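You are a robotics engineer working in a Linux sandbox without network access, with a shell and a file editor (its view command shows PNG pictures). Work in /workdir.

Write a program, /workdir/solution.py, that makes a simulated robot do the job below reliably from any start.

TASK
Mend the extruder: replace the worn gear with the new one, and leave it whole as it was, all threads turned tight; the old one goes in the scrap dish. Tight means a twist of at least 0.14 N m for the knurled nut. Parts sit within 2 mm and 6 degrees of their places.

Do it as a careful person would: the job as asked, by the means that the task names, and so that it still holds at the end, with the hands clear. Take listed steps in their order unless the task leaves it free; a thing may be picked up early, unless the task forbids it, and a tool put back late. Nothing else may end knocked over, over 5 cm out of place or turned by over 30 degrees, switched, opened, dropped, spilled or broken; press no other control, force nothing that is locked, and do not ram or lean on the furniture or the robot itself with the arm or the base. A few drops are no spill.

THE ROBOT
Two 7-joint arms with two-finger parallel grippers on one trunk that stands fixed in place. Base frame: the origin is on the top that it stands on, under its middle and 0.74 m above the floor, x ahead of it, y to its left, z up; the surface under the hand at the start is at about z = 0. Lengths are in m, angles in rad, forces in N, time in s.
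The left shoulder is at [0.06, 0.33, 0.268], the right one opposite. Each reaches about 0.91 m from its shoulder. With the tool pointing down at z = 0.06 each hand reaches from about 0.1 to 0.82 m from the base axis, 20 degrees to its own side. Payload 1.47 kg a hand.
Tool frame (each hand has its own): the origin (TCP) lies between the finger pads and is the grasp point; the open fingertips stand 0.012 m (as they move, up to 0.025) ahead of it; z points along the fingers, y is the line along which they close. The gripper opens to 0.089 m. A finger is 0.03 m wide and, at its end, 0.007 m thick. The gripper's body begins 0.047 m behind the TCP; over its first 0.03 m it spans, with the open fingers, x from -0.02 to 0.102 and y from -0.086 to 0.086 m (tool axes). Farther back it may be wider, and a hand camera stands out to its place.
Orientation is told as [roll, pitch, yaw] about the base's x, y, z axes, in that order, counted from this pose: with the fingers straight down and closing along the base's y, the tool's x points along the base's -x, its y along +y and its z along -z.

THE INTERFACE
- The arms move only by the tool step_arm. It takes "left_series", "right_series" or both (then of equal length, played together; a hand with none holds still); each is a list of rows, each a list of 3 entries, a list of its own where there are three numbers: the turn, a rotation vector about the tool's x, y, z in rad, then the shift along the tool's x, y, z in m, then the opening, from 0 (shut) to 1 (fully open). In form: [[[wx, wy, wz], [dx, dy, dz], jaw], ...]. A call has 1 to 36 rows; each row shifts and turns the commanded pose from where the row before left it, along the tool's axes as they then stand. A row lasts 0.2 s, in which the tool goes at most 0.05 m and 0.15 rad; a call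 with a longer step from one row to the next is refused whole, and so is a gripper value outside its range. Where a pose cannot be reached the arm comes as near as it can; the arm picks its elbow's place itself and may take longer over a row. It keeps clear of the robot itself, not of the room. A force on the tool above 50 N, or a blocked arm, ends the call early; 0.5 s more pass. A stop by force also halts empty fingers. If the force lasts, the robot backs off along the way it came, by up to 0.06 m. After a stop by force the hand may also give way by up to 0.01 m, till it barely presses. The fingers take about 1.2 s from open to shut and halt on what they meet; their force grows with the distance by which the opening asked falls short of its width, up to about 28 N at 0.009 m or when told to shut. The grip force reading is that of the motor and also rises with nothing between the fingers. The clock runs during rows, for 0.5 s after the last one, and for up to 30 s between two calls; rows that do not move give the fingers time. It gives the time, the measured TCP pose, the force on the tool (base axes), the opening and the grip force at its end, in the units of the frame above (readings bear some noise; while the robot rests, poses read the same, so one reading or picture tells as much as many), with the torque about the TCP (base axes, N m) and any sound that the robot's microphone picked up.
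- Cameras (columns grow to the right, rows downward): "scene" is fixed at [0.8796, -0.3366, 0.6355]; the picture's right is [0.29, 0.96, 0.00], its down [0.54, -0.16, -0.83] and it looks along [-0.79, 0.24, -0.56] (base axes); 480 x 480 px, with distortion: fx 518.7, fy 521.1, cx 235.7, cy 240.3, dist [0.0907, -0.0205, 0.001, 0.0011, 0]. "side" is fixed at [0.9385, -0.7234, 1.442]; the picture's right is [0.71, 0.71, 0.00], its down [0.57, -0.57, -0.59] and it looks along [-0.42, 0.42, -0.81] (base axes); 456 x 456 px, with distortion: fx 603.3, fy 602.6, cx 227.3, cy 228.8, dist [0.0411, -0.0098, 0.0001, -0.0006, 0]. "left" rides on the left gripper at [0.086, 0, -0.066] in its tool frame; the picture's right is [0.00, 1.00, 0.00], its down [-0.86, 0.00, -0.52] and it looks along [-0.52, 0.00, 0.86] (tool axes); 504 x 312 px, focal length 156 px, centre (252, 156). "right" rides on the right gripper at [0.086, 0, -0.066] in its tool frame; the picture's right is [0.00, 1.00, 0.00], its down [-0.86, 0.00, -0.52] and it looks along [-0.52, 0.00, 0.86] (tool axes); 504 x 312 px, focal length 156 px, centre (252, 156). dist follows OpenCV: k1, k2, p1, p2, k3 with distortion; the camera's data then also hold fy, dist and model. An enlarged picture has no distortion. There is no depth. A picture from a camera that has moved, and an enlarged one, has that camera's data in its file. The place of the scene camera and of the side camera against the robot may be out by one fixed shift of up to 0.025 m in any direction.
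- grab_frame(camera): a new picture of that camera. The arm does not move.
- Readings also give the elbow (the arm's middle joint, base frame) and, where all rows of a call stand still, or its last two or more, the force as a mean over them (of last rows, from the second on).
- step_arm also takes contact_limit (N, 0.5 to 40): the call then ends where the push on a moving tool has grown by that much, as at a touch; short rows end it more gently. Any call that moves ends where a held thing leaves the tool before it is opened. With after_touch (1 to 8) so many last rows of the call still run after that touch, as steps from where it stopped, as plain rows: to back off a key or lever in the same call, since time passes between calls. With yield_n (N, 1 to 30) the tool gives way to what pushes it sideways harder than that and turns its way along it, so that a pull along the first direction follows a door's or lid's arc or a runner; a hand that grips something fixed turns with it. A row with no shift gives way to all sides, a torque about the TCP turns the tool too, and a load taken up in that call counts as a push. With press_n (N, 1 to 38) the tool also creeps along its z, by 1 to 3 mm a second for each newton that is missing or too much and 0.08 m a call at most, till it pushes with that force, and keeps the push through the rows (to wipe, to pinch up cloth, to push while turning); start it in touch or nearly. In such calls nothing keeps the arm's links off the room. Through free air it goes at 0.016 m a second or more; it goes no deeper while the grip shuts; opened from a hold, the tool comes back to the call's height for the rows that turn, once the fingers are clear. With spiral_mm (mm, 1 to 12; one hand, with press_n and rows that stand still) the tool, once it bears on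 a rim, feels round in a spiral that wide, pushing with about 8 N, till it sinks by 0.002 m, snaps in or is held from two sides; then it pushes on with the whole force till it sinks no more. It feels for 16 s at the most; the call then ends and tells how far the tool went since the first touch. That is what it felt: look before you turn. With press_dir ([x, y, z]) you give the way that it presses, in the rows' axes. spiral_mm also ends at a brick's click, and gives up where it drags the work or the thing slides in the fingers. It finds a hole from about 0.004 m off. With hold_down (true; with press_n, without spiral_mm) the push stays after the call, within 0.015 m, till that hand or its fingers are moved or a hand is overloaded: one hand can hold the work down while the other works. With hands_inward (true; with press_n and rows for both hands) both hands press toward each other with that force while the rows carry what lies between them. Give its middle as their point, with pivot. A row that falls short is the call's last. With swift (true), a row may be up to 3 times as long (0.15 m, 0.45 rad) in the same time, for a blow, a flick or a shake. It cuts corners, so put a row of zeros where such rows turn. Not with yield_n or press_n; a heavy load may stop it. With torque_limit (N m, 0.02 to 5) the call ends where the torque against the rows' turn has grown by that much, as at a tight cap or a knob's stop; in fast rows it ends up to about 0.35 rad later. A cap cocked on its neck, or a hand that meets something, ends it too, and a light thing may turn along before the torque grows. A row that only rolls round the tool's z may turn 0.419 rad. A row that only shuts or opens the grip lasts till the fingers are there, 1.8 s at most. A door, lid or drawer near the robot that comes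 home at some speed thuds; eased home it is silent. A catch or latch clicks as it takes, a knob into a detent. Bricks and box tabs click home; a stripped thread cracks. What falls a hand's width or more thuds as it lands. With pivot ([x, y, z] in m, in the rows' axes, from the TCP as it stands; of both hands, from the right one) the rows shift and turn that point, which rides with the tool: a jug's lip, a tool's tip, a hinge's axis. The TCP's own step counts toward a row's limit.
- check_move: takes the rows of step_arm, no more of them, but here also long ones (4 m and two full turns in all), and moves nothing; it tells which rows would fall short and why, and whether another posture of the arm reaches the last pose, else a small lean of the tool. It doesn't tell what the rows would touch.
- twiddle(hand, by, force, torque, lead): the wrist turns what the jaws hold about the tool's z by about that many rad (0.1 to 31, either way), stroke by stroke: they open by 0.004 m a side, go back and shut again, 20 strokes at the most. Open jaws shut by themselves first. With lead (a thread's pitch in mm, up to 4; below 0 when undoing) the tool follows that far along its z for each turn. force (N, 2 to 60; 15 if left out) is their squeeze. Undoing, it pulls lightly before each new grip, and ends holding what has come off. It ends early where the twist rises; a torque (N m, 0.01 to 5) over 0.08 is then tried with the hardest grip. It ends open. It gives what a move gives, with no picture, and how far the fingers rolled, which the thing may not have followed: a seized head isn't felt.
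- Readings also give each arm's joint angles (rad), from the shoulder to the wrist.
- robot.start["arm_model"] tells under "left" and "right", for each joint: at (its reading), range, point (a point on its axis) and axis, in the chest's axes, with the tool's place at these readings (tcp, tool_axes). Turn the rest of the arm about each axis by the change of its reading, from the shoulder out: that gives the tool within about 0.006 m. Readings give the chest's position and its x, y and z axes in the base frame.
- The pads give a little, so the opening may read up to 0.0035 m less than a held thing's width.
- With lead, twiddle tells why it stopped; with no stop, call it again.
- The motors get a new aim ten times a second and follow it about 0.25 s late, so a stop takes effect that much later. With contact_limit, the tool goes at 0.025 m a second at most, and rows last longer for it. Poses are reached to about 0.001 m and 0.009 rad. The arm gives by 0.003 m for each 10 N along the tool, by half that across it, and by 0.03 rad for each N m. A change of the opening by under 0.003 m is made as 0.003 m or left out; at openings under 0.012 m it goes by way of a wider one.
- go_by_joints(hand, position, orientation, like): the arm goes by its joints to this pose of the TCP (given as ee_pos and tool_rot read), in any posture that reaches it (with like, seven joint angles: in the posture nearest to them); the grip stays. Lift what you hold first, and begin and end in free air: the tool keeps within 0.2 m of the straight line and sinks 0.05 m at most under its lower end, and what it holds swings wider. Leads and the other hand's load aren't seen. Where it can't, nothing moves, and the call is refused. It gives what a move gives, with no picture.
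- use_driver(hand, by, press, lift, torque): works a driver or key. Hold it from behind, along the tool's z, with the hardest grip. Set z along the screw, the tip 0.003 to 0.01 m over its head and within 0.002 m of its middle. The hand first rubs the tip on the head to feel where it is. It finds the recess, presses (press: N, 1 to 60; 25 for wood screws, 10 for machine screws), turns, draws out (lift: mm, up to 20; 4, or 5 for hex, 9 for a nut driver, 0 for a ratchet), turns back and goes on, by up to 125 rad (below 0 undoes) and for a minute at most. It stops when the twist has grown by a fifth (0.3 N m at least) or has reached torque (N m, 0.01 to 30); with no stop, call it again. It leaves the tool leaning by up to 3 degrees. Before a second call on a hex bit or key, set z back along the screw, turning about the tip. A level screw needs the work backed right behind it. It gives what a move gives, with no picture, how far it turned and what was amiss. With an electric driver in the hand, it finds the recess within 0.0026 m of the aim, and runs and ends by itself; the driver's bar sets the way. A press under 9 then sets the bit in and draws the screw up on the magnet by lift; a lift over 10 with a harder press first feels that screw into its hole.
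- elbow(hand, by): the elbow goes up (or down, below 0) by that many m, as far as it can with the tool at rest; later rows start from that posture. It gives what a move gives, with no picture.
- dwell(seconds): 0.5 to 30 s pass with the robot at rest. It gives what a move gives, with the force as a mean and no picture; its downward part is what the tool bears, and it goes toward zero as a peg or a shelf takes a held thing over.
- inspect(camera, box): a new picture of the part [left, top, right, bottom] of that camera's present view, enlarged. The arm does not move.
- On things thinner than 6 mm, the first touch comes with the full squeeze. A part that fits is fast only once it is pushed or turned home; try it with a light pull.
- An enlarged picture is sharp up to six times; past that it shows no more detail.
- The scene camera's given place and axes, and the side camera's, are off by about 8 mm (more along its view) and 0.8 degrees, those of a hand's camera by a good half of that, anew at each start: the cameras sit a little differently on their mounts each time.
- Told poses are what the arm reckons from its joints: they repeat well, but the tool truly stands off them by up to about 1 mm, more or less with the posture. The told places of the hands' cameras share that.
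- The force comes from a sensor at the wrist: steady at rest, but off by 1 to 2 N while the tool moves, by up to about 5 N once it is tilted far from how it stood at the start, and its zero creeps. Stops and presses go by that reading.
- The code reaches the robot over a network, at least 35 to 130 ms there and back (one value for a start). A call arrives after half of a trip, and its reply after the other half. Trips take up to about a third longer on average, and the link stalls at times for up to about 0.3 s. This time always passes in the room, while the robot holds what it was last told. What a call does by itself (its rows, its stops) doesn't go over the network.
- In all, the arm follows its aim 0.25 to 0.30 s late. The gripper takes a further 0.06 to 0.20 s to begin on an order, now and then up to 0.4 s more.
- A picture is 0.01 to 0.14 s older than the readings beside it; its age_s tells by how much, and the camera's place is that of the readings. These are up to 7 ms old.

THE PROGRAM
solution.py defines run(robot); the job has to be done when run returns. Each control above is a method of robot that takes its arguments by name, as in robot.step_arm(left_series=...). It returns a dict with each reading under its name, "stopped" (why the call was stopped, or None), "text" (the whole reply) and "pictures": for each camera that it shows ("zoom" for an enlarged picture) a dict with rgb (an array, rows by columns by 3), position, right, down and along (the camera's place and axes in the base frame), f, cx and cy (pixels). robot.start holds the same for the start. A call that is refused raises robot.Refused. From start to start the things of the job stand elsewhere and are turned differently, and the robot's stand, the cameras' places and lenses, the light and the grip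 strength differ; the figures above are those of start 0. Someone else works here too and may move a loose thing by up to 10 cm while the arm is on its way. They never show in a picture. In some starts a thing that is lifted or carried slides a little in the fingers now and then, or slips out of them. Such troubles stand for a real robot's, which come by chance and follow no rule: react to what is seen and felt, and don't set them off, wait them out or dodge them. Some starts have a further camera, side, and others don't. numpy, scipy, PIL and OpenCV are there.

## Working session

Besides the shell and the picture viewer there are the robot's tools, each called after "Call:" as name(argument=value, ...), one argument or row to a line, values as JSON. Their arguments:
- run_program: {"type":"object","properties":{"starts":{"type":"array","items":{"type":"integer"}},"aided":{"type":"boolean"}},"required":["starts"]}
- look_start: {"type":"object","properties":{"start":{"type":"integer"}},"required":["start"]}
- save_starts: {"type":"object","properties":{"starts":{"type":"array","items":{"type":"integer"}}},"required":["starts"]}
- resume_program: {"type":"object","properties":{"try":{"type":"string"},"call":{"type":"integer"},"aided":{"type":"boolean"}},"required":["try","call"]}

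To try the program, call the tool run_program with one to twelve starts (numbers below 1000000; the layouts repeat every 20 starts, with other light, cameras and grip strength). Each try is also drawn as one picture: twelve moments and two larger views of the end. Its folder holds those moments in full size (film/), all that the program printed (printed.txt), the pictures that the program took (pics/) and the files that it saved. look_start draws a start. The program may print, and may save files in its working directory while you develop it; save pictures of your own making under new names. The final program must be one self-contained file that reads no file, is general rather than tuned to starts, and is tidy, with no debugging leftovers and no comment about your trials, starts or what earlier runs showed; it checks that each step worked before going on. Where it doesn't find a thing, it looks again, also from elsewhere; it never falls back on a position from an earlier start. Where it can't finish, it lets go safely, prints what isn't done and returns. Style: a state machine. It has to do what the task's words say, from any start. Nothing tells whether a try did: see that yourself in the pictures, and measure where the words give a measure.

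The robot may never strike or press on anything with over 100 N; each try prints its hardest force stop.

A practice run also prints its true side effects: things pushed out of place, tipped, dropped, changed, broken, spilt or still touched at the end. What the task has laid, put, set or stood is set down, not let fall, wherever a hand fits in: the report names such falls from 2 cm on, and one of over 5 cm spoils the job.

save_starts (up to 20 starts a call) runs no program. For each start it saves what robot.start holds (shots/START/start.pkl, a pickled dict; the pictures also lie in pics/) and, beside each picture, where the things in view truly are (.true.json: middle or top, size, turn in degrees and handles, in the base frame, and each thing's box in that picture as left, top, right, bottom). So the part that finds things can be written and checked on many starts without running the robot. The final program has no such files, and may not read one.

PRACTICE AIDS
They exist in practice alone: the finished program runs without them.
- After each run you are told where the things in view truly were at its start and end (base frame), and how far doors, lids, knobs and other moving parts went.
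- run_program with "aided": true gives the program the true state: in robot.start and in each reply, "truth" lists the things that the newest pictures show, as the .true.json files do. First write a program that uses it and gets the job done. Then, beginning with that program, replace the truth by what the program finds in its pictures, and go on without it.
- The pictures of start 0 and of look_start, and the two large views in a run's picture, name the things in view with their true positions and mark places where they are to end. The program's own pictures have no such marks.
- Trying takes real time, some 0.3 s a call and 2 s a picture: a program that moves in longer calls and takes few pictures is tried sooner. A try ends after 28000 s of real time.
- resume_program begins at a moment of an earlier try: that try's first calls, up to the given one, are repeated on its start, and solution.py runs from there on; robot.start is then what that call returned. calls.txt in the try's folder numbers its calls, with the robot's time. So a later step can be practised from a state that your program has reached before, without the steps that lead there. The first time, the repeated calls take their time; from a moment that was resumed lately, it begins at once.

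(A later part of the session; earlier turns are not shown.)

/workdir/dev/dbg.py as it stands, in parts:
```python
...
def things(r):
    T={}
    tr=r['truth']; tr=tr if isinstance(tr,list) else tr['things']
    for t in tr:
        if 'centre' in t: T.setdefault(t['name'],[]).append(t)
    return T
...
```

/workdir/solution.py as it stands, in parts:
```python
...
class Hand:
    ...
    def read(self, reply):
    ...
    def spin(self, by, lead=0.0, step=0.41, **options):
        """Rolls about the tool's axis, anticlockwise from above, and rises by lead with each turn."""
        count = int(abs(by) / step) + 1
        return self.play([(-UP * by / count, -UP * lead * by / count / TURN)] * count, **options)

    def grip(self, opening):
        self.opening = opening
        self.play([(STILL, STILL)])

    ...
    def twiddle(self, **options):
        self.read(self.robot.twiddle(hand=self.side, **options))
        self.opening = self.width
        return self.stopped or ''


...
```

View /workdir/runs/017_start0/film.png

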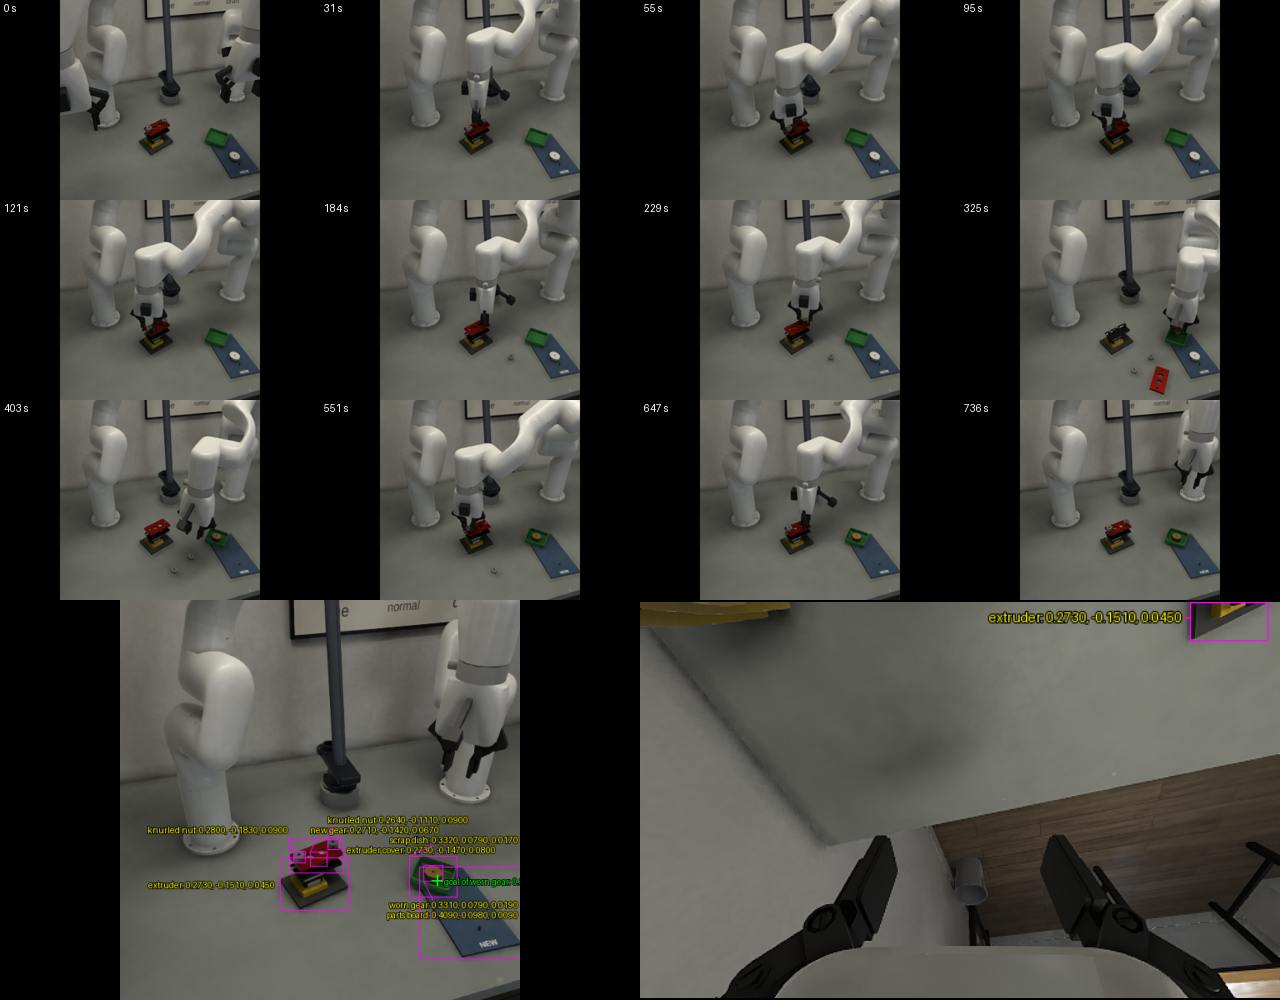

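```bash
cd /workdir && awk '$1>=420 && $1<=450' runs/017_start0/log.txt | cut -c1-190
```

```text
  420.3      . l [ 274.9 -196.3  145. ] y-2.05 wr2.28 q3 0.04 ex0.13 F [ 0.   0.4 -0.8] Tz -0.01 w 0.0213  ["left joints allow a turn about the tool's z of: [5.934, -0.873]"]
  420.3    stud [ 281.12 -184.05   96.28] by cover [ 281.79 -183.99   96.28]
  420.3    grip nut v67 True q0.88 [ -0.01   0.21 -15.45] yaw 89.9 tilt [0.2 0.3] | at [ 274.78 -196.46  129.01]
  420.3   THREAD_ON [ 281.12 -184.05   96.28]
  421.6      . l [ 281.6 -184.3  145.8] y-2.05 wr2.27 q3 0.04 ex0.12 F [-0.1  0.7 -0.7] Tz 0.0 w 0.0213  ["left joints allow a turn about the tool's z of: [5.934, -0.873]"]
  423.3      . l [ 280.4 -183.2  120.7] y-2.05 wr2.27 q3 0.04 ex0.13 F [ 0.   0.  -0.4] Tz -0.01 w 0.0213  ["left joints allow a turn about the tool's z of: [5.934, -0.873]"]
  423.3   AIM [ 281.12 -184.05  103.18]
  424.3      . l [ 280.7 -184.5  119.1] y-2.05 wr2.27 q3 0.04 ex0.13 F [-0.1  0.3 -0.7] Tz -0.02 w 0.0213  ["left joints allow a turn about the tool's z of: [5.934, -0.873]"]
  424.3    grip nut v68 True q0.90 [ -0.03   0.21 -15.43] yaw 89.9 tilt [0.2 0.3] | at [ 280.5  -184.18  103.41]
  425.6      . l [ 281.8 -184.4  118.8] y-2.06 wr2.25 q3 0.04 ex0.13 F [-0.2  0.4 -0.4] Tz 0.0 w 0.0213  ["left joints allow a turn about the tool's z of: [5.934, -0.873]"]
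  425.6    grip nut v69 True q0.89 [ -0.01   0.21 -15.44] yaw 89.9 tilt [0.2 0.3] | at [ 281.2  -184.18  103.14]
  427.2      . l [ 281.4 -184.5  116.6] y-2.06 wr2.25 q3 0.04 ex0.13 F [-1.3  1.1  0.3] Tz 0.0 w 0.0213 stopped in row 4 (left hand): FORCE's line, as far along as th ["left joints allow a t
  428.5      . l [ 281.7 -184.4  119.2] y-2.06 wr2.25 q3 0.04 ex0.13 F [-0.2  0.6 -0.8] Tz -0.01 w 0.0213  ["left joints allow a turn about the tool's z of: [5.934, -0.873]"]
  428.5   AIM [ 281.12 -184.05  103.18]
  429.5      . l [ 281.4 -183.7  119.1] y-2.05 wr2.27 q3 0.04 ex0.13 F [ 0.1  0.3 -0.6] Tz -0.02 w 0.0213  ["left joints allow a turn about the tool's z of: [5.934, -0.873]"]
  429.5    grip nut v70 True q0.89 [ -0.07   0.16 -15.39] yaw 89.8 tilt [ 0.6 -0.1] | at [ 281.21 -183.31  103.35]
  430.8      . l [ 281.4 -184.4  118.6] y-2.05 wr2.26 q3 0.04 ex0.13 F [ 0.1  0.7 -0.6] Tz 0.01 w 0.0213  ["left joints allow a turn about the tool's z of: [5.934, -0.873]"]
  430.8    grip nut v71 True q0.90 [ -0.05   0.16 -15.42] yaw 89.8 tilt [ 0.6 -0.1] | at [ 281.09 -184.4   102.99]
  432.7      . l [ 281.5 -184.6  116.8] y-2.05 wr2.26 q3 0.04 ex0.13 F [-0.2  0.6  0.2] Tz 0.0 w 0.0213 stopped in row 4 (left hand): FORCE's line, as far along as th ["left joints allow a t
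  433.8      . l [ 281.8 -184.5  118.3] y-2.05 wr2.26 q3 0.04 ex0.13 F [ 0.   0.8 -0.7] Tz 0.0 w 0.0213  ["left joints allow a turn about the tool's z of: [5.934, -0.873]"]
  433.8   AIM [ 281.92 -184.05  103.18]
  434.9      . l [ 281.2 -183.9  119.5] y-2.06 wr2.25 q3 0.05 ex0.13 F [ 0.4  0.6 -0.6] Tz 0.0 w 0.0213  ["left joints allow a turn about the tool's z of: [5.934, -0.873]"]
  434.9    grip nut v72 True q0.90 [ -0.08   0.16 -15.39] yaw 89.8 tilt [ 0.6 -0.1] | at [ 281.07 -183.86  103.35]
  436.2      . l [ 282.3 -183.9  119.2] y-2.05 wr2.25 q3 0.04 ex0.13 F [-0.3  0.4 -0.5] Tz 0.0 w 0.0213  ["left joints allow a turn about the tool's z of: [5.934, -0.873]"]
  436.2    grip nut v73 True q0.88 [ -0.06   0.16 -15.4 ] yaw 89.8 tilt [ 0.6 -0.1] | at [ 282.01 -183.84  103.65]
  438.2      . l [ 282.2 -184.2  116.6] y-2.05 wr2.25 q3 0.04 ex0.13 F [-0.2  0.6  0.3] Tz 0.0 w 0.0213 stopped in row 5 (left hand): FORCE's line, as far along as th ["left joints allow a t
  439.3      . l [ 282.2 -183.9  119.2] y-2.05 wr2.25 q3 0.04 ex0.13 F [-0.2  0.9 -0.6] Tz -0.01 w 0.0213  ["left joints allow a turn about the tool's z of: [5.934, -0.873]"]
  439.3   AIM [ 281.52 -183.35  103.18]
  440.4      . l [ 281.6 -183.6  118.7] y-2.05 wr2.25 q3 0.04 ex0.13 F [ 0.   0.6 -0.3] Tz -0.02 w 0.0213  ["left joints allow a turn about the tool's z of: [5.934, -0.873]"]
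  440.4    grip nut v74 True q0.90 [  0.45   0.16 -15.34] yaw 89.7 tilt [ 1.  -0.1] | at [ 280.6  -183.91  102.83]
  441.6      . l [ 282.1 -182.8  118.6] y-2.05 wr2.25 q3 0.05 ex0.13 F [ 1.1 -1.   0.3] Tz 0.0 w 0.0213  ["left joints allow a turn about the tool's z of: [5.934, -0.873]"]
  441.6    grip nut v75 True q0.93 [  1.55   0.17 -15.22] yaw 90.0 tilt [ 0.6 -0.2] | at [ 280.75 -184.19  103.08]
  442.9      . l [ 283.  -182.3  118.5] y-2.05 wr2.25 q3 0.05 ex0.13 F [ 0.6  0.4 -0.6] Tz -0.01 w 0.0213  ["left joints allow a turn about the tool's z of: [5.934, -0.873]"]
  442.9    grip nut v76 True q0.90 [  2.4    0.16 -15.07] yaw 90.0 tilt [ 0.6 -0.1] | at [ 281.79 -183.99  103.07]
  445.1      . l [ 283.5 -182.3  116.3] y-2.05 wr2.25 q3 0.05 ex0.13 F [-0.4  0.7  0.6] Tz 0.0 w 0.0213 stopped in row 4 (left hand): FORCE's line, as far along as th ["left joints allow a t
  446.1      . l [ 283.5 -182.1  118.6] y-2.05 wr2.25 q3 0.05 ex0.13 F [-0.2  0.2 -0.5] Tz 0.01 w 0.0213  ["left joints allow a turn about the tool's z of: [5.934, -0.873]"]
  446.1   AIM [ 280.72 -183.35  103.18]
  447.2      . l [ 281.5 -181.   118.9] y-2.06 wr2.25 q3 0.05 ex0.13 F [ 0.   0.4 -0.6] Tz 0.0 w 0.0213  ["left joints allow a turn about the tool's z of: [5.934, -0.873]"]
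  447.2    grip nut v77 True q0.90 [  2.46   0.15 -15.12] yaw 90.0 tilt [ 0.5 -0.1] | at [ 279.73 -183.23  103.52]
  448.5      . l [ 283.4 -180.7  118.1] y-2.05 wr2.25 q3 0.04 ex0.13 F [ 0.  -0.7 -0.5] Tz 0.0 w 0.0213  ["left joints allow a turn about the tool's z of: [5.934, -0.873]"]
  448.5    grip nut v78 True q0.88 [  2.82   0.17 -14.97] yaw 90.2 tilt [-0.2  0.1] | at [ 280.89 -182.81  103.12]
  449.8      . l [ 282.4 -181.7  118.3] y-2.05 wr2.27 q3 0.04 ex0.13 F [-0.1  0.5 -0.7] Tz 0.0 w 0.0213  ["left joints allow a turn about the tool's z of: [5.934, -0.873]"]
  449.8    grip nut v79 True q0.90 [  2.88   0.16 -15.03] yaw 90.2 tilt [-0.2  0. ] | at [ 280.72 -184.12  103.14]
```

```bash
cd /workdir && awk '$1>=476 && $1<=585' runs/017_start0/log.txt | cut -c1-260
```

```text
  476.9      . l [ 285.1 -180.   116.9] y-2.05 wr2.25 q3 0.04 ex0.13 F [-1.3  1.8 -0.3] Tz -0.01 w 0.0213  ["left joints allow a turn about the tool's z of: [5.934, -0.873]"]
  476.9    grip nut v91 True q0.88 [  5.17   0.14 -14.51] yaw 89.6 tilt [-0.8 -0.2] | at [ 282.07 -184.17  101.99]
  478.7      . l [ 285.  -180.   115.6] y-2.05 wr2.26 q3 0.04 ex0.13 F [-0.6  1.4 -0.7] Tz -0.01 w 0.0213 stopped in row 3 (left hand): FORCE's line, as far along as th ["left joints allow a turn about the tool's z of: [5.934, -0.873]"]
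  478.7   caught at 4.8
  486.8      . l [ 278.4 -182.7  115.2] y-0.48 wr-2.12 q3 0.87 ex0.22 F [-2.4  3.4  0.8] Tz 0.02 w 0.0213  ["left joints allow a turn about the tool's z of: [1.222, -5.585]"]
  488.7      . l [ 278.4 -182.7  115.2] y-0.48 wr-2.11 q3 0.87 ex0.22 F [-0.7  1.  -1. ] Tz -0.02 w 0.0213 stopped in row 6 (left hand): FORCE's line, as far along as th ["left joints allow a turn about the tool's z of: [1.222, -5.585]"]
  490.0      . l [ 278.7 -182.8  115.4] y-0.48 wr-2.11 q3 0.87 ex0.22 F [-0.2  0.5 -0.4] Tz 0.0 w 0.0304  ["left joints allow a turn about the tool's z of: [1.222, -5.585]"]
  490.0 STATE tighten_nut 0 min elbow x -0.013
  490.0    accept nut v93 True q0.96 [ 281.92 -185.14  100.53] yaw 62.4 tilt [ 0.3 -0.4]
  491.1      . l [ 278.6 -182.8  115.3] y-0.48 wr-2.11 q3 0.87 ex0.22 F [ 0.1  0.6 -0.6] Tz 0.0 w 0.0304  ["left joints allow a turn about the tool's z of: [1.222, -5.585]"]
  494.2      . l [ 278.7 -182.8  115. ] y-2.20 wr2.13 q3 0.09 ex0.13 F [ 1.   0.1 -0.2] Tz -0.01 w 0.0308  ["left joints allow a turn about the tool's z of: [5.76, -1.047]"]
  495.0      . l [ 281.7 -185.4  115.7] y-2.20 wr2.14 q3 0.08 ex0.13 F [-0.3  0.4 -0.4] Tz 0.01 w 0.0304  ["left joints allow a turn about the tool's z of: [5.76, -1.047]"]
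  496.5      . l [ 282.  -185.9  115.7] y-2.20 wr2.14 q3 0.08 ex0.13 F [ 1.1 -1.1 -0.3] Tz 0.01 w 0.022  ["left joints allow a turn about the tool's z of: [5.76, -1.047]"]
  499.7      . l [ 281.1 -186.   114.8] y-0.51 wr-2.13 q3 0.87 ex0.22 F [-0.8 -1.8 -0.3] Tz 0.03 w 0.022  ["left joints allow a turn about the tool's z of: [1.222, -5.585]"]
  500.7      . l [ 281.9 -185.1  115.3] y-0.51 wr-2.13 q3 0.87 ex0.22 F [ 0.   0.5 -0.6] Tz 0.0 w 0.0308  ["left joints allow a turn about the tool's z of: [1.222, -5.585]"]
  503.8      . l [ 282.1 -185.6  115.4] y-2.21 wr2.13 q3 0.08 ex0.13 F [-0.3  1.1 -0.5] Tz 0.0 w 0.0308  ["left joints allow a turn about the tool's z of: [5.76, -1.047]"]
  504.6      . l [ 282.1 -184.8  115.2] y-2.21 wr2.13 q3 0.08 ex0.13 F [ 0.1  0.7 -0.1] Tz 0.0 w 0.0308  ["left joints allow a turn about the tool's z of: [5.76, -1.047]"]
  506.1      . l [ 281.5 -184.7  114.9] y-2.21 wr2.12 q3 0.09 ex0.13 F [-1.1  2.5  0.1] Tz 0.0 w 0.0217  ["left joints allow a turn about the tool's z of: [5.76, -1.047]"]
  509.2      . l [ 281.2 -183.8  114.5] y-0.50 wr-2.13 q3 0.87 ex0.22 F [-2.1  3.7 -0.7] Tz 0.01 w 0.0213  ["left joints allow a turn about the tool's z of: [1.222, -5.585]"]
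  510.3      . l [ 281.7 -185.1  114.9] y-0.50 wr-2.12 q3 0.87 ex0.22 F [-0.2  0.6 -0.2] Tz 0.0 w 0.0304  ["left joints allow a turn about the tool's z of: [1.222, -5.585]"]
  513.3      . l [ 281.7 -185.1  115. ] y-2.20 wr2.13 q3 0.08 ex0.13 F [ 0.3  0.8 -0.1] Tz 0.01 w 0.0304  ["left joints allow a turn about the tool's z of: [5.76, -1.047]"]
  514.3      . l [ 281.5 -185.   113.9] y-2.21 wr2.13 q3 0.08 ex0.13 F [-0.3  0.5 -0.2] Tz 0.0 w 0.0304  ["left joints allow a turn about the tool's z of: [5.76, -1.047]"]
  515.6      . l [ 281.8 -184.9  114.1] y-2.21 wr2.13 q3 0.08 ex0.13 F [0.2 0.6 0. ] Tz 0.0 w 0.0217  ["left joints allow a turn about the tool's z of: [5.76, -1.047]"]
  519.0      . l [ 281.7 -185.7  113.5] y-0.51 wr-2.13 q3 0.87 ex0.22 F [-0.7 -1.5  0.1] Tz 0.02 w 0.0217  ["left joints allow a turn about the tool's z of: [1.222, -5.585]"]
  520.1      . l [ 282.1 -184.7  114.7] y-0.50 wr-2.13 q3 0.87 ex0.22 F [ 0.2  0.3 -0.4] Tz 0.01 w 0.0304  ["left joints allow a turn about the tool's z of: [1.222, -5.585]"]
  523.2      . l [ 281.9 -184.8  114.2] y-2.21 wr2.13 q3 0.08 ex0.13 F [ 0.1  0.4 -1. ] Tz 0.0 w 0.0304  ["left joints allow a turn about the tool's z of: [5.76, -1.047]"]
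  524.0      . l [ 281.6 -185.4  114.1] y-2.22 wr2.12 q3 0.08 ex0.13 F [ 0.2  0.8 -0.3] Tz 0.0 w 0.0304  ["left joints allow a turn about the tool's z of: [5.76, -1.047]"]
  525.5      . l [ 281.8 -185.5  114.2] y-2.22 wr2.12 q3 0.08 ex0.13 F [ 0.7  0.2 -0.5] Tz 0.01 w 0.022  ["left joints allow a turn about the tool's z of: [5.76, -1.047]"]
  529.4      . l [ 281.3 -185.3  113.5] y-0.50 wr-2.13 q3 0.87 ex0.22 F [-2.5  1.9 -0.1] Tz -0.01 w 0.022  ["left joints allow a turn about the tool's z of: [1.222, -5.585]"]
  530.4      . l [ 281.8 -185.2  114.3] y-0.51 wr-2.13 q3 0.87 ex0.22 F [-0.3  0.4 -0.3] Tz -0.01 w 0.0308  ["left joints allow a turn about the tool's z of: [1.222, -5.585]"]
  533.5      . l [ 282.1 -185.6  113.9] y-2.21 wr2.13 q3 0.08 ex0.13 F [-0.3  0.3 -0.6] Tz 0.0 w 0.0308  ["left joints allow a turn about the tool's z of: [5.76, -1.047]"]
  534.4      . l [ 282.2 -184.7  113.8] y-2.21 wr2.12 q3 0.08 ex0.13 F [ 0.1  0.7 -0.4] Tz 0.0 w 0.0308  ["left joints allow a turn about the tool's z of: [5.76, -1.047]"]
  535.8      . l [ 282.3 -184.9  113. ] y-2.21 wr2.12 q3 0.08 ex0.13 F [ 0.   0.2 -0.4] Tz -0.01 w 0.022  ["left joints allow a turn about the tool's z of: [5.76, -1.047]"]
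  540.5      . l [ 281.7 -184.8  112.2] y-0.50 wr-2.12 q3 0.87 ex0.22 F [-0.2 -1.2 -2.3] Tz -0.02 w 0.022  ["left joints allow a turn about the tool's z of: [1.222, -5.585]"]
  542.4      . l [ 282.4 -185.1  113.7] y-0.50 wr-2.12 q3 0.87 ex0.22 F [-0.1  0.4 -0.3] Tz -0.01 w 0.0308  ["left joints allow a turn about the tool's z of: [1.222, -5.585]"]
  545.4      . l [ 283.  -184.4  114.2] y-2.21 wr2.12 q3 0.08 ex0.13 F [ 0.5  0.7 -0.9] Tz -0.01 w 0.0308  ["left joints allow a turn about the tool's z of: [5.76, -1.047]"]
  546.3      . l [ 280.9 -185.5  111.4] y-2.21 wr2.13 q3 0.08 ex0.13 F [ 0.1  0.5 -0.5] Tz 0.0 w 0.0308  ["left joints allow a turn about the tool's z of: [5.76, -1.047]"]
  547.6      . l [ 281.6 -186.2  112.9] y-2.21 wr2.13 q3 0.08 ex0.13 F [2.2 0.3 1.7] Tz 0.0 w 0.0213  ["left joints allow a turn about the tool's z of: [5.76, -1.047]"]
  551.0      . l [ 280.3 -186.7  112.3] y-0.51 wr-2.13 q3 0.87 ex0.22 F [ 1.4 -1.7 -0.3] Tz 0.02 w 0.0213  ["left joints allow a turn about the tool's z of: [1.222, -5.585]"]
  552.1      . l [ 280.8 -185.8  112.5] y-0.51 wr-2.12 q3 0.87 ex0.22 F [ 0.4  0.6 -0.2] Tz 0.0 w 0.0304  ["left joints allow a turn about the tool's z of: [1.222, -5.585]"]
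  555.4      . l [ 281.5 -185.4  111.5] y-2.22 wr2.12 q3 0.08 ex0.13 F [ 0.1  0.6 -0.3] Tz 0.0 w 0.0304  ["left joints allow a turn about the tool's z of: [5.76, -1.047]"]
  556.2      . l [ 281.1 -185.5  113. ] y-2.22 wr2.12 q3 0.08 ex0.13 F [ 0.   0.6 -0.6] Tz 0.0 w 0.0304  ["left joints allow a turn about the tool's z of: [5.76, -1.047]"]
  557.7      . l [ 280.8 -185.1  113.2] y-2.22 wr2.12 q3 0.08 ex0.13 F [-1.7  2.2 -0.2] Tz 0.0 w 0.0217  ["left joints allow a turn about the tool's z of: [5.76, -1.047]"]
  564.0      . l [ 280.2 -184.4  112.6] y-0.49 wr-2.11 q3 0.87 ex0.22 F [-1.1  1.1 -0.2] Tz -0.08 w 0.0217 stopped in row 23 (left hand): the torque grew by the amount asked; the commanded pose is now the measured one ["left joints allow a turn about the tool'
  565.0      . l [ 280.3 -184.5  112.6] y-0.48 wr-2.10 q3 0.87 ex0.22 F [-0.1  0.8 -0.4] Tz 0.0 w 0.0308  ["left joints allow a turn about the tool's z of: [1.222, -5.585]"]
  567.5      . l [ 280.2 -184.7  113. ] y2.82 wr0.95 q3 0.29 ex0.15 F [-0.1  0.8 -0.5] Tz -0.01 w 0.0308  ["left joints allow a turn about the tool's z of: [4.538, -2.269]"]
  568.3      . l [ 282.  -185.3  111.1] y2.82 wr0.95 q3 0.28 ex0.15 F [ 0.1  0.3 -0.2] Tz 0.01 w 0.0308  ["left joints allow a turn about the tool's z of: [4.538, -2.269]"]
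  569.6      . l [ 281.8 -185.3  110.9] y2.82 wr0.95 q3 0.28 ex0.15 F [-0.2  0.   0. ] Tz -0.02 w 0.0217  ["left joints allow a turn about the tool's z of: [4.538, -2.269]"]
  582.0      . l [ 282.  -185.6  110.7] y2.34 wr0.50 q3 0.36 ex0.16 F [-0.2  0.3 -0.2] Tz 0.0 w 0.0325 the twist at the wrist rose to the torque asked for ['fingers rolled: 0.175', 'strokes: 2']
  582.9      . l [ 282.  -185.6  110.7] y2.34 wr0.50 q3 0.36 ex0.16 F [ 0.   0.3 -0.4] Tz 0.01 w 0.0325  ["left joints allow a turn about the tool's z of: [4.014, -2.793]"]
  582.9    accept nut v94 True q0.96 [ 280.82 -184.83   96.51] yaw 62.5 tilt [-0.2  0.2]
  584.6      . l [ 281.4 -185.5  140.6] y2.34 wr0.48 q3 0.38 ex0.15 F [-0.2  1.  -0.6] Tz 0.0 w 0.0325  ["left joints allow a turn about the tool's z of: [4.014, -2.793]"]
  584.6 STATE start_nut 1 min elbow x -0.013
```

```bash
cd /workdir; grep -v '     \.' runs/017_start3/log.txt | cut -c1-150 | grep -v patch | sed -n '10,200p' | grep -E 'STATE|TROUB|calib|caught|home|stud|AIM|accept (nut|cover|extr)'; grep -n twiddle runs/017_start0/calls.txt; grep -E "fingers rolled" runs/017_start*/log.txt | cut -c1-330
```

```text
   32.5    calibrated [1.16 0.43 5.63] [-0.0115  0.0045 -0.0067] [ 379.69 -176.31   83.45] yaw 105.3 tilt [-0.1  0.1] misfit 0.58
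   45.1 STATE undo_nut 0 min elbow x -0.047
   48.1    accept cover v17 True q0.89 [ 379.5  -176.38   83.38] yaw 105.2 tilt [ 0. -0.]
   48.1    accept nut v18 True q0.98 [ 389.37 -211.92   96.62] yaw 0.2 tilt [ 0.1 -0.1]
   56.5    accept nut v19 True q0.93 [ 389.27 -212.36   96.6 ] yaw 0.4 tilt [-0.  -0.1]
  141.9 STATE park_nut 0 min elbow x -0.047
  158.2    accept nut v22 True q0.96 [ 389.15 -325.32   12.22] yaw 151.6 tilt [-0.1 -0. ]
  158.2 STATE undo_nut 1 min elbow x -0.047
  161.5    accept cover v23 True q0.85 [ 378.71 -176.74   83.09] yaw 106.1 tilt [-0.   0.1]
  161.5    accept nut v24 True q0.98 [ 368.45 -141.3    95.93] yaw 1.0 tilt [0.2 0.1]
  169.0    accept nut v25 True q0.96 [ 368.82 -141.34   96.44] yaw 1.1 tilt [ 0.1 -0.1]
  253.8 STATE park_nut 1 min elbow x -0.047
  267.7    accept nut v28 True q0.98 [270.3  -74.87  12.37] yaw -98.2 tilt [-0.4  0.1]
  267.7 STATE park_cover 0 min elbow x -0.047
  271.0    accept cover v29 True q0.90 [ 377.96 -175.64   83.64] yaw 107.3 tilt [-0.3  0.2]
  277.1    accept cover v30 True q0.97 [ 377.57 -175.43   83.46] yaw 107.3 tilt [-0.4  0.2]
  297.0    accept cover v33 True q0.99 [ 380.18 -419.39    7.16] yaw -12.8 tilt [0.1 0. ]
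  297.0 STATE scrap_gear 0 min elbow x -0.047
  330.5 STATE fit_gear 0 min elbow x -0.047
  348.4    accept extruder v49 True q0.88 [ 378.06 -175.64   83.45] yaw 107.3 tilt [0. 0.]
  351.6   AIM [ 376.28 -169.91   90.45]
  357.4   AIM [ 376.28 -169.91   90.45]
  363.1   AIM [ 377.08 -169.91   90.45]
  366.7   AIM [ 376.68 -169.22   90.45]
  371.1   AIM [ 375.88 -169.22   90.45]
  376.4   caught at 10.19
  378.6   home at -0.21
  382.9    accept extruder v63 True q0.78 [ 378.16 -175.81   83.45] yaw 107.3 tilt [0. 0.]
  382.9 STATE fit_cover 0 min elbow x -0.047
  386.8    accept cover v65 True q1.00 [ 380.43 -419.63    7.44] yaw -12.7 tilt [-0.1  0.3]
  394.6    accept cover v66 True q0.99 [ 380.4  -419.39    7.56] yaw -12.8 tilt [0.1 0.1]
  403.5    accept extruder v68 True q0.60 [ 378.23 -175.5    83.45] yaw 107.3 tilt [0. 0.]
  406.4   AIM [ 378.23 -175.5    98.25]
  411.7   caught at 8.68
  413.8   home at -0.32
  416.4    accept cover v73 True q0.97 [ 378.34 -175.34   83.32] yaw 107.3 tilt [-0.4  0.2]
  416.4 STATE start_nut 0 min elbow x -0.047
  420.5    accept nut v74 True q1.00 [ 389.1  -325.15   11.94] yaw 151.6 tilt [ 0.1 -0.1]
  428.7    accept nut v75 True q1.00 [ 389.52 -325.65   12.34] yaw 151.6 tilt [0.  0.1]
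  440.0    stud [ 388.85 -211.01   96.45] by cover [ 389.44 -210.82   96.45]
  442.6   AIM [ 388.85 -211.01  103.35]
  446.1   caught at 4.13
  456.4 STATE tighten_nut 0 min elbow x -0.047
  456.4    accept nut v83 True q0.98 [ 388.66 -211.34  100.72] yaw 57.9 tilt [-0.1 -0.1]
  545.7    accept nut v84 True q0.96 [ 387.06 -212.55   96.32] yaw 57.8 tilt [-0.1  0.1]
  547.3 STATE start_nut 1 min elbow x -0.047
  548.8    accept nut v85 True q0.96 [270.58 -75.29  12.03] yaw -98.4 tilt [-0.1  0.5]
  556.4    accept nut v86 True q1.00 [269.98 -74.76  12.43] yaw -98.4 tilt [-0.2  0. ]
  567.2    stud [ 368.06 -140.81   96.45] by cover [ 368.54 -140.58   96.45]
  569.9   AIM [ 368.06 -140.81  103.35]
  572.3   caught at 4.42
  583.2 STATE tighten_nut 1 min elbow x -0.047
  583.2    accept nut v93 True q0.99 [ 368.54 -140.43  100.56] yaw 70.1 tilt [ 0.  -0.1]
  671.8    accept nut v94 True q0.97 [ 368.14 -139.79   96.48] yaw 70.8 tilt [-0.2  0.1]
  673.3 STATE inspect 0 min elbow x -0.047
  675.1    accept cover v95 True q0.81 [ 378.14 -175.73   83.06] yaw 104.6 tilt [-0.1 -0. ]
  675.1    accept nut v96 True q0.83 [ 386.95 -211.86   96.13] yaw 57.5 tilt [0. 0.]
  675.1    accept nut v97 True q0.96 [ 368.08 -140.2    95.78] yaw 70.9 tilt [0.1 0.2]
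  678.1 STATE let_go 1 min elbow x -0.047
  678.1 STATE withdraw 1 min elbow x -0.047
83:83 141.3 s twiddle
143:143 257.6 s twiddle
383:383 582.0 s twiddle
461:461 726.8 s twiddle
runs/017_start0/log.txt:  141.3      . l [ 283.2 -184.5  121.4] y-1.46 wr2.78 q3 -0.17 ex0.11 F [-0.4  0.1 -0.1] Tz 0.0 w 0.0213 it has come off its thread and is still held ['fingers rolled: -4.014', 'strokes: 2']
runs/017_start0/log.txt:  257.6      . l [ 256.3 -112.7  121.7] y-1.50 wr2.78 q3 -0.05 ex0.10 F [ 0.1  0.2 -0.2] Tz 0.0 w 0.0217 it has come off its thread and is still held ['fingers rolled: -4.014', 'strokes: 2']
runs/017_start0/log.txt:  582.0      . l [ 282.  -185.6  110.7] y2.34 wr0.50 q3 0.36 ex0.16 F [-0.2  0.3 -0.2] Tz 0.0 w 0.0325 the twist at the wrist rose to the torque asked for ['fingers rolled: 0.175', 'strokes: 2']
runs/017_start0/log.txt:  726.8      . l [ 263.9 -111.1  111.2] y2.87 wr0.96 q3 0.41 ex0.13 F [ 0.   0.7 -0.2] Tz 0.01 w 0.0336 the twist at the wrist rose to the torque asked for ['fingers rolled: 1.03', 'strokes: 2']
runs/017_start3/log.txt:  139.2      . r [ 389.5 -212.7  120.5] y-0.01 wr2.76 q3 -0.10 ex0.05 F [ 0.2 -0.1 -0.4] Tz -0.01 w 0.0211 it has come off its thread and is still held ['fingers rolled: -4.014', 'strokes: 2']
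runs/017_start3/log.txt:  251.1      . r [ 365.2 -140.3  122.3] y0.17 wr2.77 q3 0.08 ex0.05 F [ 0.3  0.1 -0.5] Tz -0.01 w 0.0216 it has come off its thread and is still held ['fingers rolled: -4.014', 'strokes: 2']
runs/017_start3/log.txt:  544.9      . r [ 389.4 -210.8  111.4] y-2.15 wr0.70 q3 0.25 ex0.05 F [ 0.3  0.  -0.2] Tz -0.03 w 0.0337 the twist at the wrist rose to the torque asked for ['fingers rolled: 0.192', 'strokes: 2']
runs/017_start3/log.txt:  671.0      . r [ 368.3 -140.3  110.7] y-1.94 wr0.69 q3 0.24 ex0.06 F [ 0.2 -0.1 -0.4] Tz -0.01 w 0.0337 the twist at the wrist rose to the torque asked for ['fingers rolled: 0.192', 'strokes: 2']
```

```bash
cd /workdir && cat dev/dbg.py; ls runs; sed -n '365,385p' runs/017_start0/calls.txt | cut -c1-200
```

```text
import pickle, time
np.set_printoptions(precision=4,suppress=True,linewidth=200)
def ps(T): return f"{np.round(place(T)*1000,2)} yaw {np.degrees(heading(T)):.2f} tilt {np.round(np.degrees(T[:2,2]),2)}"
def things(r):
    T={}
    tr=r['truth']; tr=tr if isinstance(tr,list) else tr['things']
    for t in tr:
        if 'centre' in t: T.setdefault(t['name'],[]).append(t)
    return T
def tr(H,*names):
    r=things(H.robot.grab_frame(camera='scene')); return [(n[:3],t['centre'],t['yaw'],t['tilt']) for n in names for t in r.get(n,[])]
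def say(H,tag): print(tag,np.round(place(H.tool)*1000,2),'wr',round(H.wrist,2),'F',H.force,'T',H.torque,'w',H.width,(H.stopped or '')[:90])
002_start0
003_start0
004_start0
005_start0
006_start0
007_start0
008_start0
009_start0
009_start11
009_start6
010_start0
011_start0
012_start0
013_start0
014_start0
015_start0
016_start0
017_start0
017_start3
365 533.5 s step_arm
366 534.4 s step_arm
367 535.8 s step_arm
368 540.5 s step_arm
369 542.4 s step_arm
370 545.4 s step_arm
371 546.3 s step_arm
372 547.6 s step_arm
373 551.0 s step_arm
374 552.1 s step_arm
375 555.4 s step_arm
376 556.2 s step_arm
377 557.7 s step_arm
378 564.0 s step_arm
379 565.0 s step_arm
380 567.5 s step_arm
381 568.3 s step_arm
382 569.6 s step_arm
383 582.0 s twiddle
384 582.9 s step_arm
385 583.0 s inspect
```

```bash
cd /workdir && cat > dev/x_tw.py <<'E'
def run(robot):
    H=Hand(robot,'left')
    def T(tag):
        r=things(robot.grab_frame(camera='scene'))
        e=r['extruder'][0]; ns=[n for n in r['knurled nut'] if n['centre'][2]>0.05]
        print(tag,'ext',e['centre'],e['yaw'],'nut',[(n['centre'],n['yaw'],round(n['yaw']-e['yaw'],1)) for n in ns])
    T('start')
    for tq in (0.14,0.17,0.2,0.22,0.24,0.26,0.28,0.32):
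        H.grip(0.031); H.spin(1.0-H.wrist)
        r=robot.twiddle(hand='left',by=3,lead=0.8,torque=tq); H.read(r)
        print(tq,r['stopped'],[l for l in r['text'].split('\n') if not l.startswith(('left','right','chest','stopped'))])
        T(f'  after {tq}')
E
cat src/[a-e]_*.py dev/dbg.py dev/x_tw.py > solution.py
```

```text
(no output)
```

Call:
resume_program(
  try="017_start0",
  call=381,
  aided=true,
)

```text
start 0: the program ran to its end; ended at 694 s after 34 calls; force stops 0; side effects: none; picture: runs/018_start0/film.png
truly, at the start (base frame, m): extruder middle [0.271, -0.154, 0.045], turned 110.0 degrees; new gear middle [0.434, 0.093, 0.015], turned 76.0 degrees; extruder cover middle [0.269, -0.15, 0.08], turned 110.0 degrees; knurled nut middle [0.282, -0.185, 0.09], turned 110.0 degrees; knurled nut middle [0.257, -0.115, 0.09], turned 110.0 degrees; worn gear middle [0.267, -0.145, 0.067], turned 110.0 degrees; scrap dish top [0.332, 0.079, 0.01], turned 135.0 degrees; parts board middle [0.409, 0.098, 0.009], turned 87.0 degrees; scrap dish middle [0.332, 0.079, 0.017], turned -45.0 degrees
truly, at the end (base frame, m): extruder middle [0.315, -0.188, 0.045], turned -35.0 degrees; new gear middle [0.323, -0.194, 0.067], turned -105.0 degrees; extruder cover middle [0.318, -0.19, 0.08], turned -35.0 degrees; knurled nut middle [0.288, -0.169, 0.09], turned -105.0 degrees; knurled nut middle [0.421, -0.135, 0.007], turned -127.0 degrees; worn gear middle [0.331, 0.079, 0.019], turned 131.0 degrees; scrap dish top [0.332, 0.079, 0.01], turned 135.0 degrees; scrap dish middle [0.332, 0.079, 0.017], turned -45.0 degrees; parts board middle [0.409, 0.098, 0.009], turned 87.0 degrees
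start ext [0.274, -0.153, 0.045] 103.0 nut [([0.282, -0.185, 0.09], 53.0, -50.0)]
0.14 the twist at the wrist rose to the torque asked for ['clock: 582.2', 'fingers rolled: 0.035', 'strokes: 2']
  after 0.14 ext [0.274, -0.153, 0.045] 103.0 nut [([0.282, -0.185, 0.09], 50.0, -53.0)]
0.17 the twist at the wrist rose to the torque asked for ['clock: 597.2', 'fingers rolled: 0.017', 'strokes: 2']
  after 0.17 ext [0.274, -0.153, 0.045] 103.0 nut [([0.282, -0.185, 0.09], 47.0, -56.0)]
0.2 the twist at the wrist rose to the torque asked for ['clock: 612.2', 'fingers rolled: 0.017', 'strokes: 2']
  after 0.2 ext [0.274, -0.152, 0.045] 103.0 nut [([0.281, -0.185, 0.09], 43.0, -60.0)]
0.22 the twist at the wrist rose to the torque asked for ['clock: 626.6', 'fingers rolled: 0.0', 'strokes: 2']
  after 0.22 ext [0.273, -0.152, 0.045] 103.0 nut [([0.281, -0.184, 0.09], 44.0, -59.0)]
0.24 the twist at the wrist rose to the torque asked for ['clock: 640.7', 'fingers rolled: 0.017', 'strokes: 2']
  after 0.24 ext [0.274, -0.151, 0.045] 101.0 nut [([0.281, -0.184, 0.09], 43.0, -58.0)]
0.26 the twist at the wrist rose to the torque asked for ['clock: 654.4', 'fingers rolled: 0.017', 'strokes: 2']
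  after 0.26 ext [0.274, -0.151, 0.045] 101.0 nut [([0.28, -0.183, 0.09], 43.0, -58.0)]
0.28 None ['clock: 676.1', 'fingers rolled: 3.002', 'strokes: 3']
  after 0.28 ext [0.32, -0.175, 0.045] -15.0 nut [([0.288, -0.166, 0.09], -83.0, -68.0)]
0.32 the twist at the wrist rose to the torque asked for ['clock: 693.7', 'fingers rolled: 0.524', 'strokes: 2']
  after 0.32 ext [0.315, -0.188, 0.045] -35.0 nut [([0.288, -0.169, 0.09], -105.0, -70.0)]
```

```bash
cd /workdir && for r in runs/00[2-8]_start0 runs/01[0-5]_start0; do echo "== $r"; grep -B1 twiddle $r/calls.txt | tr '\n' ' ' | cut -c1-400; echo; grep -h -i -E "rolled" $r/printed.txt | cut -c1-260 | head -6; done 2>/dev/null | head -70; awk '$1>=120 && $1<=145' runs/017_start0/log.txt | cut -c1-150
```

```text
== runs/002_start0

== runs/003_start0

== runs/004_start0
43 63.3 s inspect 44 69.5 s twiddle -- 46 69.8 s inspect 47 120.6 s twiddle -- 50 121.2 s grab_frame 51 180.0 s twiddle -- 54 180.4 s grab_frame 55 237.3 s twiddle 

['fingers rolled: -0.995', 'strokes: 1']
['fingers rolled: -12.008', 'strokes: 5']
['fingers rolled: -12.008', 'strokes: 5']
['fingers rolled: -12.008', 'strokes: 5', 'stopped: it has come off its thread and is still held']
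== runs/005_start0
43 63.3 s inspect 44 69.5 s twiddle -- 46 69.8 s inspect 47 120.6 s twiddle -- 50 121.2 s grab_frame 51 180.0 s twiddle -- 54 180.4 s grab_frame 55 237.3 s twiddle 

== runs/006_start0
43 63.3 s inspect 44 69.5 s twiddle -- 46 69.8 s inspect 47 120.6 s twiddle -- 50 121.2 s grab_frame 51 180.0 s twiddle -- 54 180.4 s grab_frame 55 237.3 s twiddle -- 71 255.4 s step_arm 72 321.4 s twiddle 73 321.5 s grab_frame 74 394.8 s twiddle 75 394.9 s grab_frame 76 424.8 s twiddle 

['fingers rolled: -17.453', 'strokes: 6'] [([0.282, -0.184, 0.093], 27.0, 0), ([0.419, -0.05, 0.007], -71.0, 0)]
['fingers rolled: -15.708', 'strokes: 6'] [([0.282, -0.184, 0.095], -159.0, 0), ([0.419, -0.05, 0.007], -71.0, 0)]
['fingers rolled: -5.934', 'strokes: 3', 'stopped: it has come off its thread and is still held'] [([0.282, -0.185, 0.1], -179.0, 1), ([0.419, -0.05, 0.007], -71.0, 0)]
== runs/007_start0
43 63.3 s inspect 44 69.5 s twiddle -- 46 69.8 s inspect 47 120.6 s twiddle -- 50 121.2 s grab_frame 51 180.0 s twiddle -- 54 180.4 s grab_frame 55 237.3 s twiddle -- 71 255.4 s step_arm 72 321.4 s twiddle 73 321.5 s grab_frame 74 394.8 s twiddle 75 394.9 s grab_frame 76 424.8 s twiddle 

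== runs/008_start0
43 63.3 s inspect 44 69.5 s twiddle -- 46 69.8 s inspect 47 120.6 s twiddle -- 50 121.2 s grab_frame 51 180.0 s twiddle -- 54 180.4 s grab_frame 55 237.3 s twiddle -- 71 255.4 s step_arm 72 321.4 s twiddle 73 321.5 s grab_frame 74 394.8 s twiddle 75 394.9 s grab_frame 76 424.8 s twiddle 

== runs/010_start0
43 63.3 s inspect 44 69.5 s twiddle -- 46 69.8 s inspect 47 120.6 s twiddle -- 50 121.2 s grab_frame 51 180.0 s twiddle -- 54 180.4 s grab_frame 55 237.3 s twiddle -- 71 255.4 s step_arm 72 321.4 s twiddle 73 321.5 s grab_frame 74 394.8 s twiddle 75 394.9 s grab_frame 76 424.8 s twiddle 

== runs/011_start0
43 63.3 s inspect 44 69.5 s twiddle -- 46 69.8 s inspect 47 120.6 s twiddle -- 50 121.2 s grab_frame 51 180.0 s twiddle -- 54 180.4 s grab_frame 55 237.3 s twiddle -- 71 255.4 s step_arm 72 321.4 s twiddle 73 321.5 s grab_frame 74 394.8 s twiddle 75 394.9 s grab_frame 76 424.8 s twiddle 

== runs/012_start0
43 63.3 s inspect 44 69.5 s twiddle -- 46 69.8 s inspect 47 120.6 s twiddle -- 50 121.2 s grab_frame 51 180.0 s twiddle -- 54 180.4 s grab_frame 55 237.3 s twiddle -- 71 255.4 s step_arm 72 321.4 s twiddle 73 321.5 s grab_frame 74 394.8 s twiddle 75 394.9 s grab_frame 76 424.8 s twiddle 

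== runs/013_start0
43 63.3 s inspect 44 69.5 s twiddle -- 46 69.8 s inspect 47 120.6 s twiddle -- 50 121.2 s grab_frame 51 180.0 s twiddle -- 54 180.4 s grab_frame 55 237.3 s twiddle -- 71 255.4 s step_arm 72 321.4 s twiddle 73 321.5 s grab_frame 74 394.8 s twiddle 75 394.9 s grab_frame 76 424.8 s twiddle 

== runs/014_start0
43 63.3 s inspect 44 69.5 s twiddle -- 46 69.8 s inspect 47 120.6 s twiddle -- 50 121.2 s grab_frame 51 180.0 s twiddle -- 54 180.4 s grab_frame 55 237.3 s twiddle -- 71 255.4 s step_arm 72 321.4 s twiddle 73 321.5 s grab_frame 74 394.8 s twiddle 75 394.9 s grab_frame 76 424.8 s twiddle 

== runs/015_start0
43 63.3 s inspect 44 69.5 s twiddle -- 46 69.8 s inspect 47 120.6 s twiddle -- 50 121.2 s grab_frame 51 180.0 s twiddle -- 54 180.4 s grab_frame 55 237.3 s twiddle -- 71 255.4 s step_arm 72 321.4 s twiddle 73 321.5 s grab_frame 74 394.8 s twiddle 75 394.9 s grab_frame 76 424.8 s twiddle -- 516 860.5 s dwell 517 872.0 s twiddle 518 872.1 s grab_frame 519 883.5 s twiddle 520 883.7 s grab_frame 521 8

['fingers rolled: 0.017', 'strokes: 2', 'stopped: the twist at the wrist rose to the torque asked for']
['fingers rolled: 0.017', 'strokes: 2', 'stopped: the twist at the wrist rose to the torque asked for']
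['fingers rolled: 0.017', 'strokes: 2', 'stopped: the twist at the wrist rose to the torque asked for']
  121.0      . l [ 282.3 -185.9  114.3] y-0.43 wr-2.16 q3 0.65 ex0.19 F [-0.4  0.1  0. ] Tz 0.0 w 0.0308  ["left joints allow a turn about the tool's 
  121.9      . l [ 281.7 -184.1  115.4] y-0.43 wr-2.15 q3 0.65 ex0.19 F [ 0.   0.  -0.2] Tz 0.0 w 0.0308  ["left joints allow a turn about the tool's 
  123.2      . l [ 280.4 -184.6  115.3] y-0.43 wr-2.15 q3 0.65 ex0.19 F [-0.4 -1.1 -0.1] Tz 0.0 w 0.0217  ["left joints allow a turn about the tool's 
  126.0      . l [ 283.4 -183.8  115.8] y-2.37 wr1.90 q3 -0.08 ex0.12 F [2.3 1.8 0.3] Tz 0.03 w 0.0217  ["left joints allow a turn about the tool's z 
  127.3      . l [ 280.8 -184.3  115.9] y-2.37 wr1.90 q3 -0.08 ex0.12 F [-0.2  0.5  0. ] Tz -0.01 w 0.0304  ["left joints allow a turn about the tool'
  129.6      . l [ 280.9 -184.7  116.1] y0.80 wr-1.01 q3 0.46 ex0.17 F [-0.1  0.1 -0.3] Tz 0.02 w 0.0304  ["left joints allow a turn about the tool's 
  130.7      . l [ 282.  -184.4  114.5] y0.81 wr-1.01 q3 0.45 ex0.17 F [0.  0.3 0.3] Tz -0.01 w 0.0304  ["left joints allow a turn about the tool's z 
  132.1      . l [ 282.5 -184.8  115.9] y0.81 wr-1.01 q3 0.46 ex0.17 F [ 0.2 -0.4 -0.2] Tz 0.0 w 0.0213  ["left joints allow a turn about the tool's z
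  141.3      . l [ 283.2 -184.5  121.4] y-1.46 wr2.78 q3 -0.17 ex0.11 F [-0.4  0.1 -0.1] Tz 0.0 w 0.0213 it has come off its thread and is still held 
  142.1      . l [ 283.2 -184.4  121.3] y-1.46 wr2.78 q3 -0.17 ex0.11 F [-0.2  0.4 -0.3] Tz 0.0 w 0.0213  ["left joints allow a turn about the tool's 
  144.2      . l [ 282.9 -184.1  141.7] y-1.46 wr2.79 q3 -0.17 ex0.11 F [-0.3  0.3 -0.4] Tz -0.02 w 0.0213  ["left joints allow a turn about the tool'
  144.2    grip nut v20 True q0.87 [  0.83   0.15 -15.34] yaw 90.8 tilt [ 0.3 -0.1] | at [ 282.5  -184.76  126.  ]
  144.2 STATE park_nut 0 min elbow x 0.0591
  144.2    spot nut [ 0.385  -0.055  -0.0004]
```

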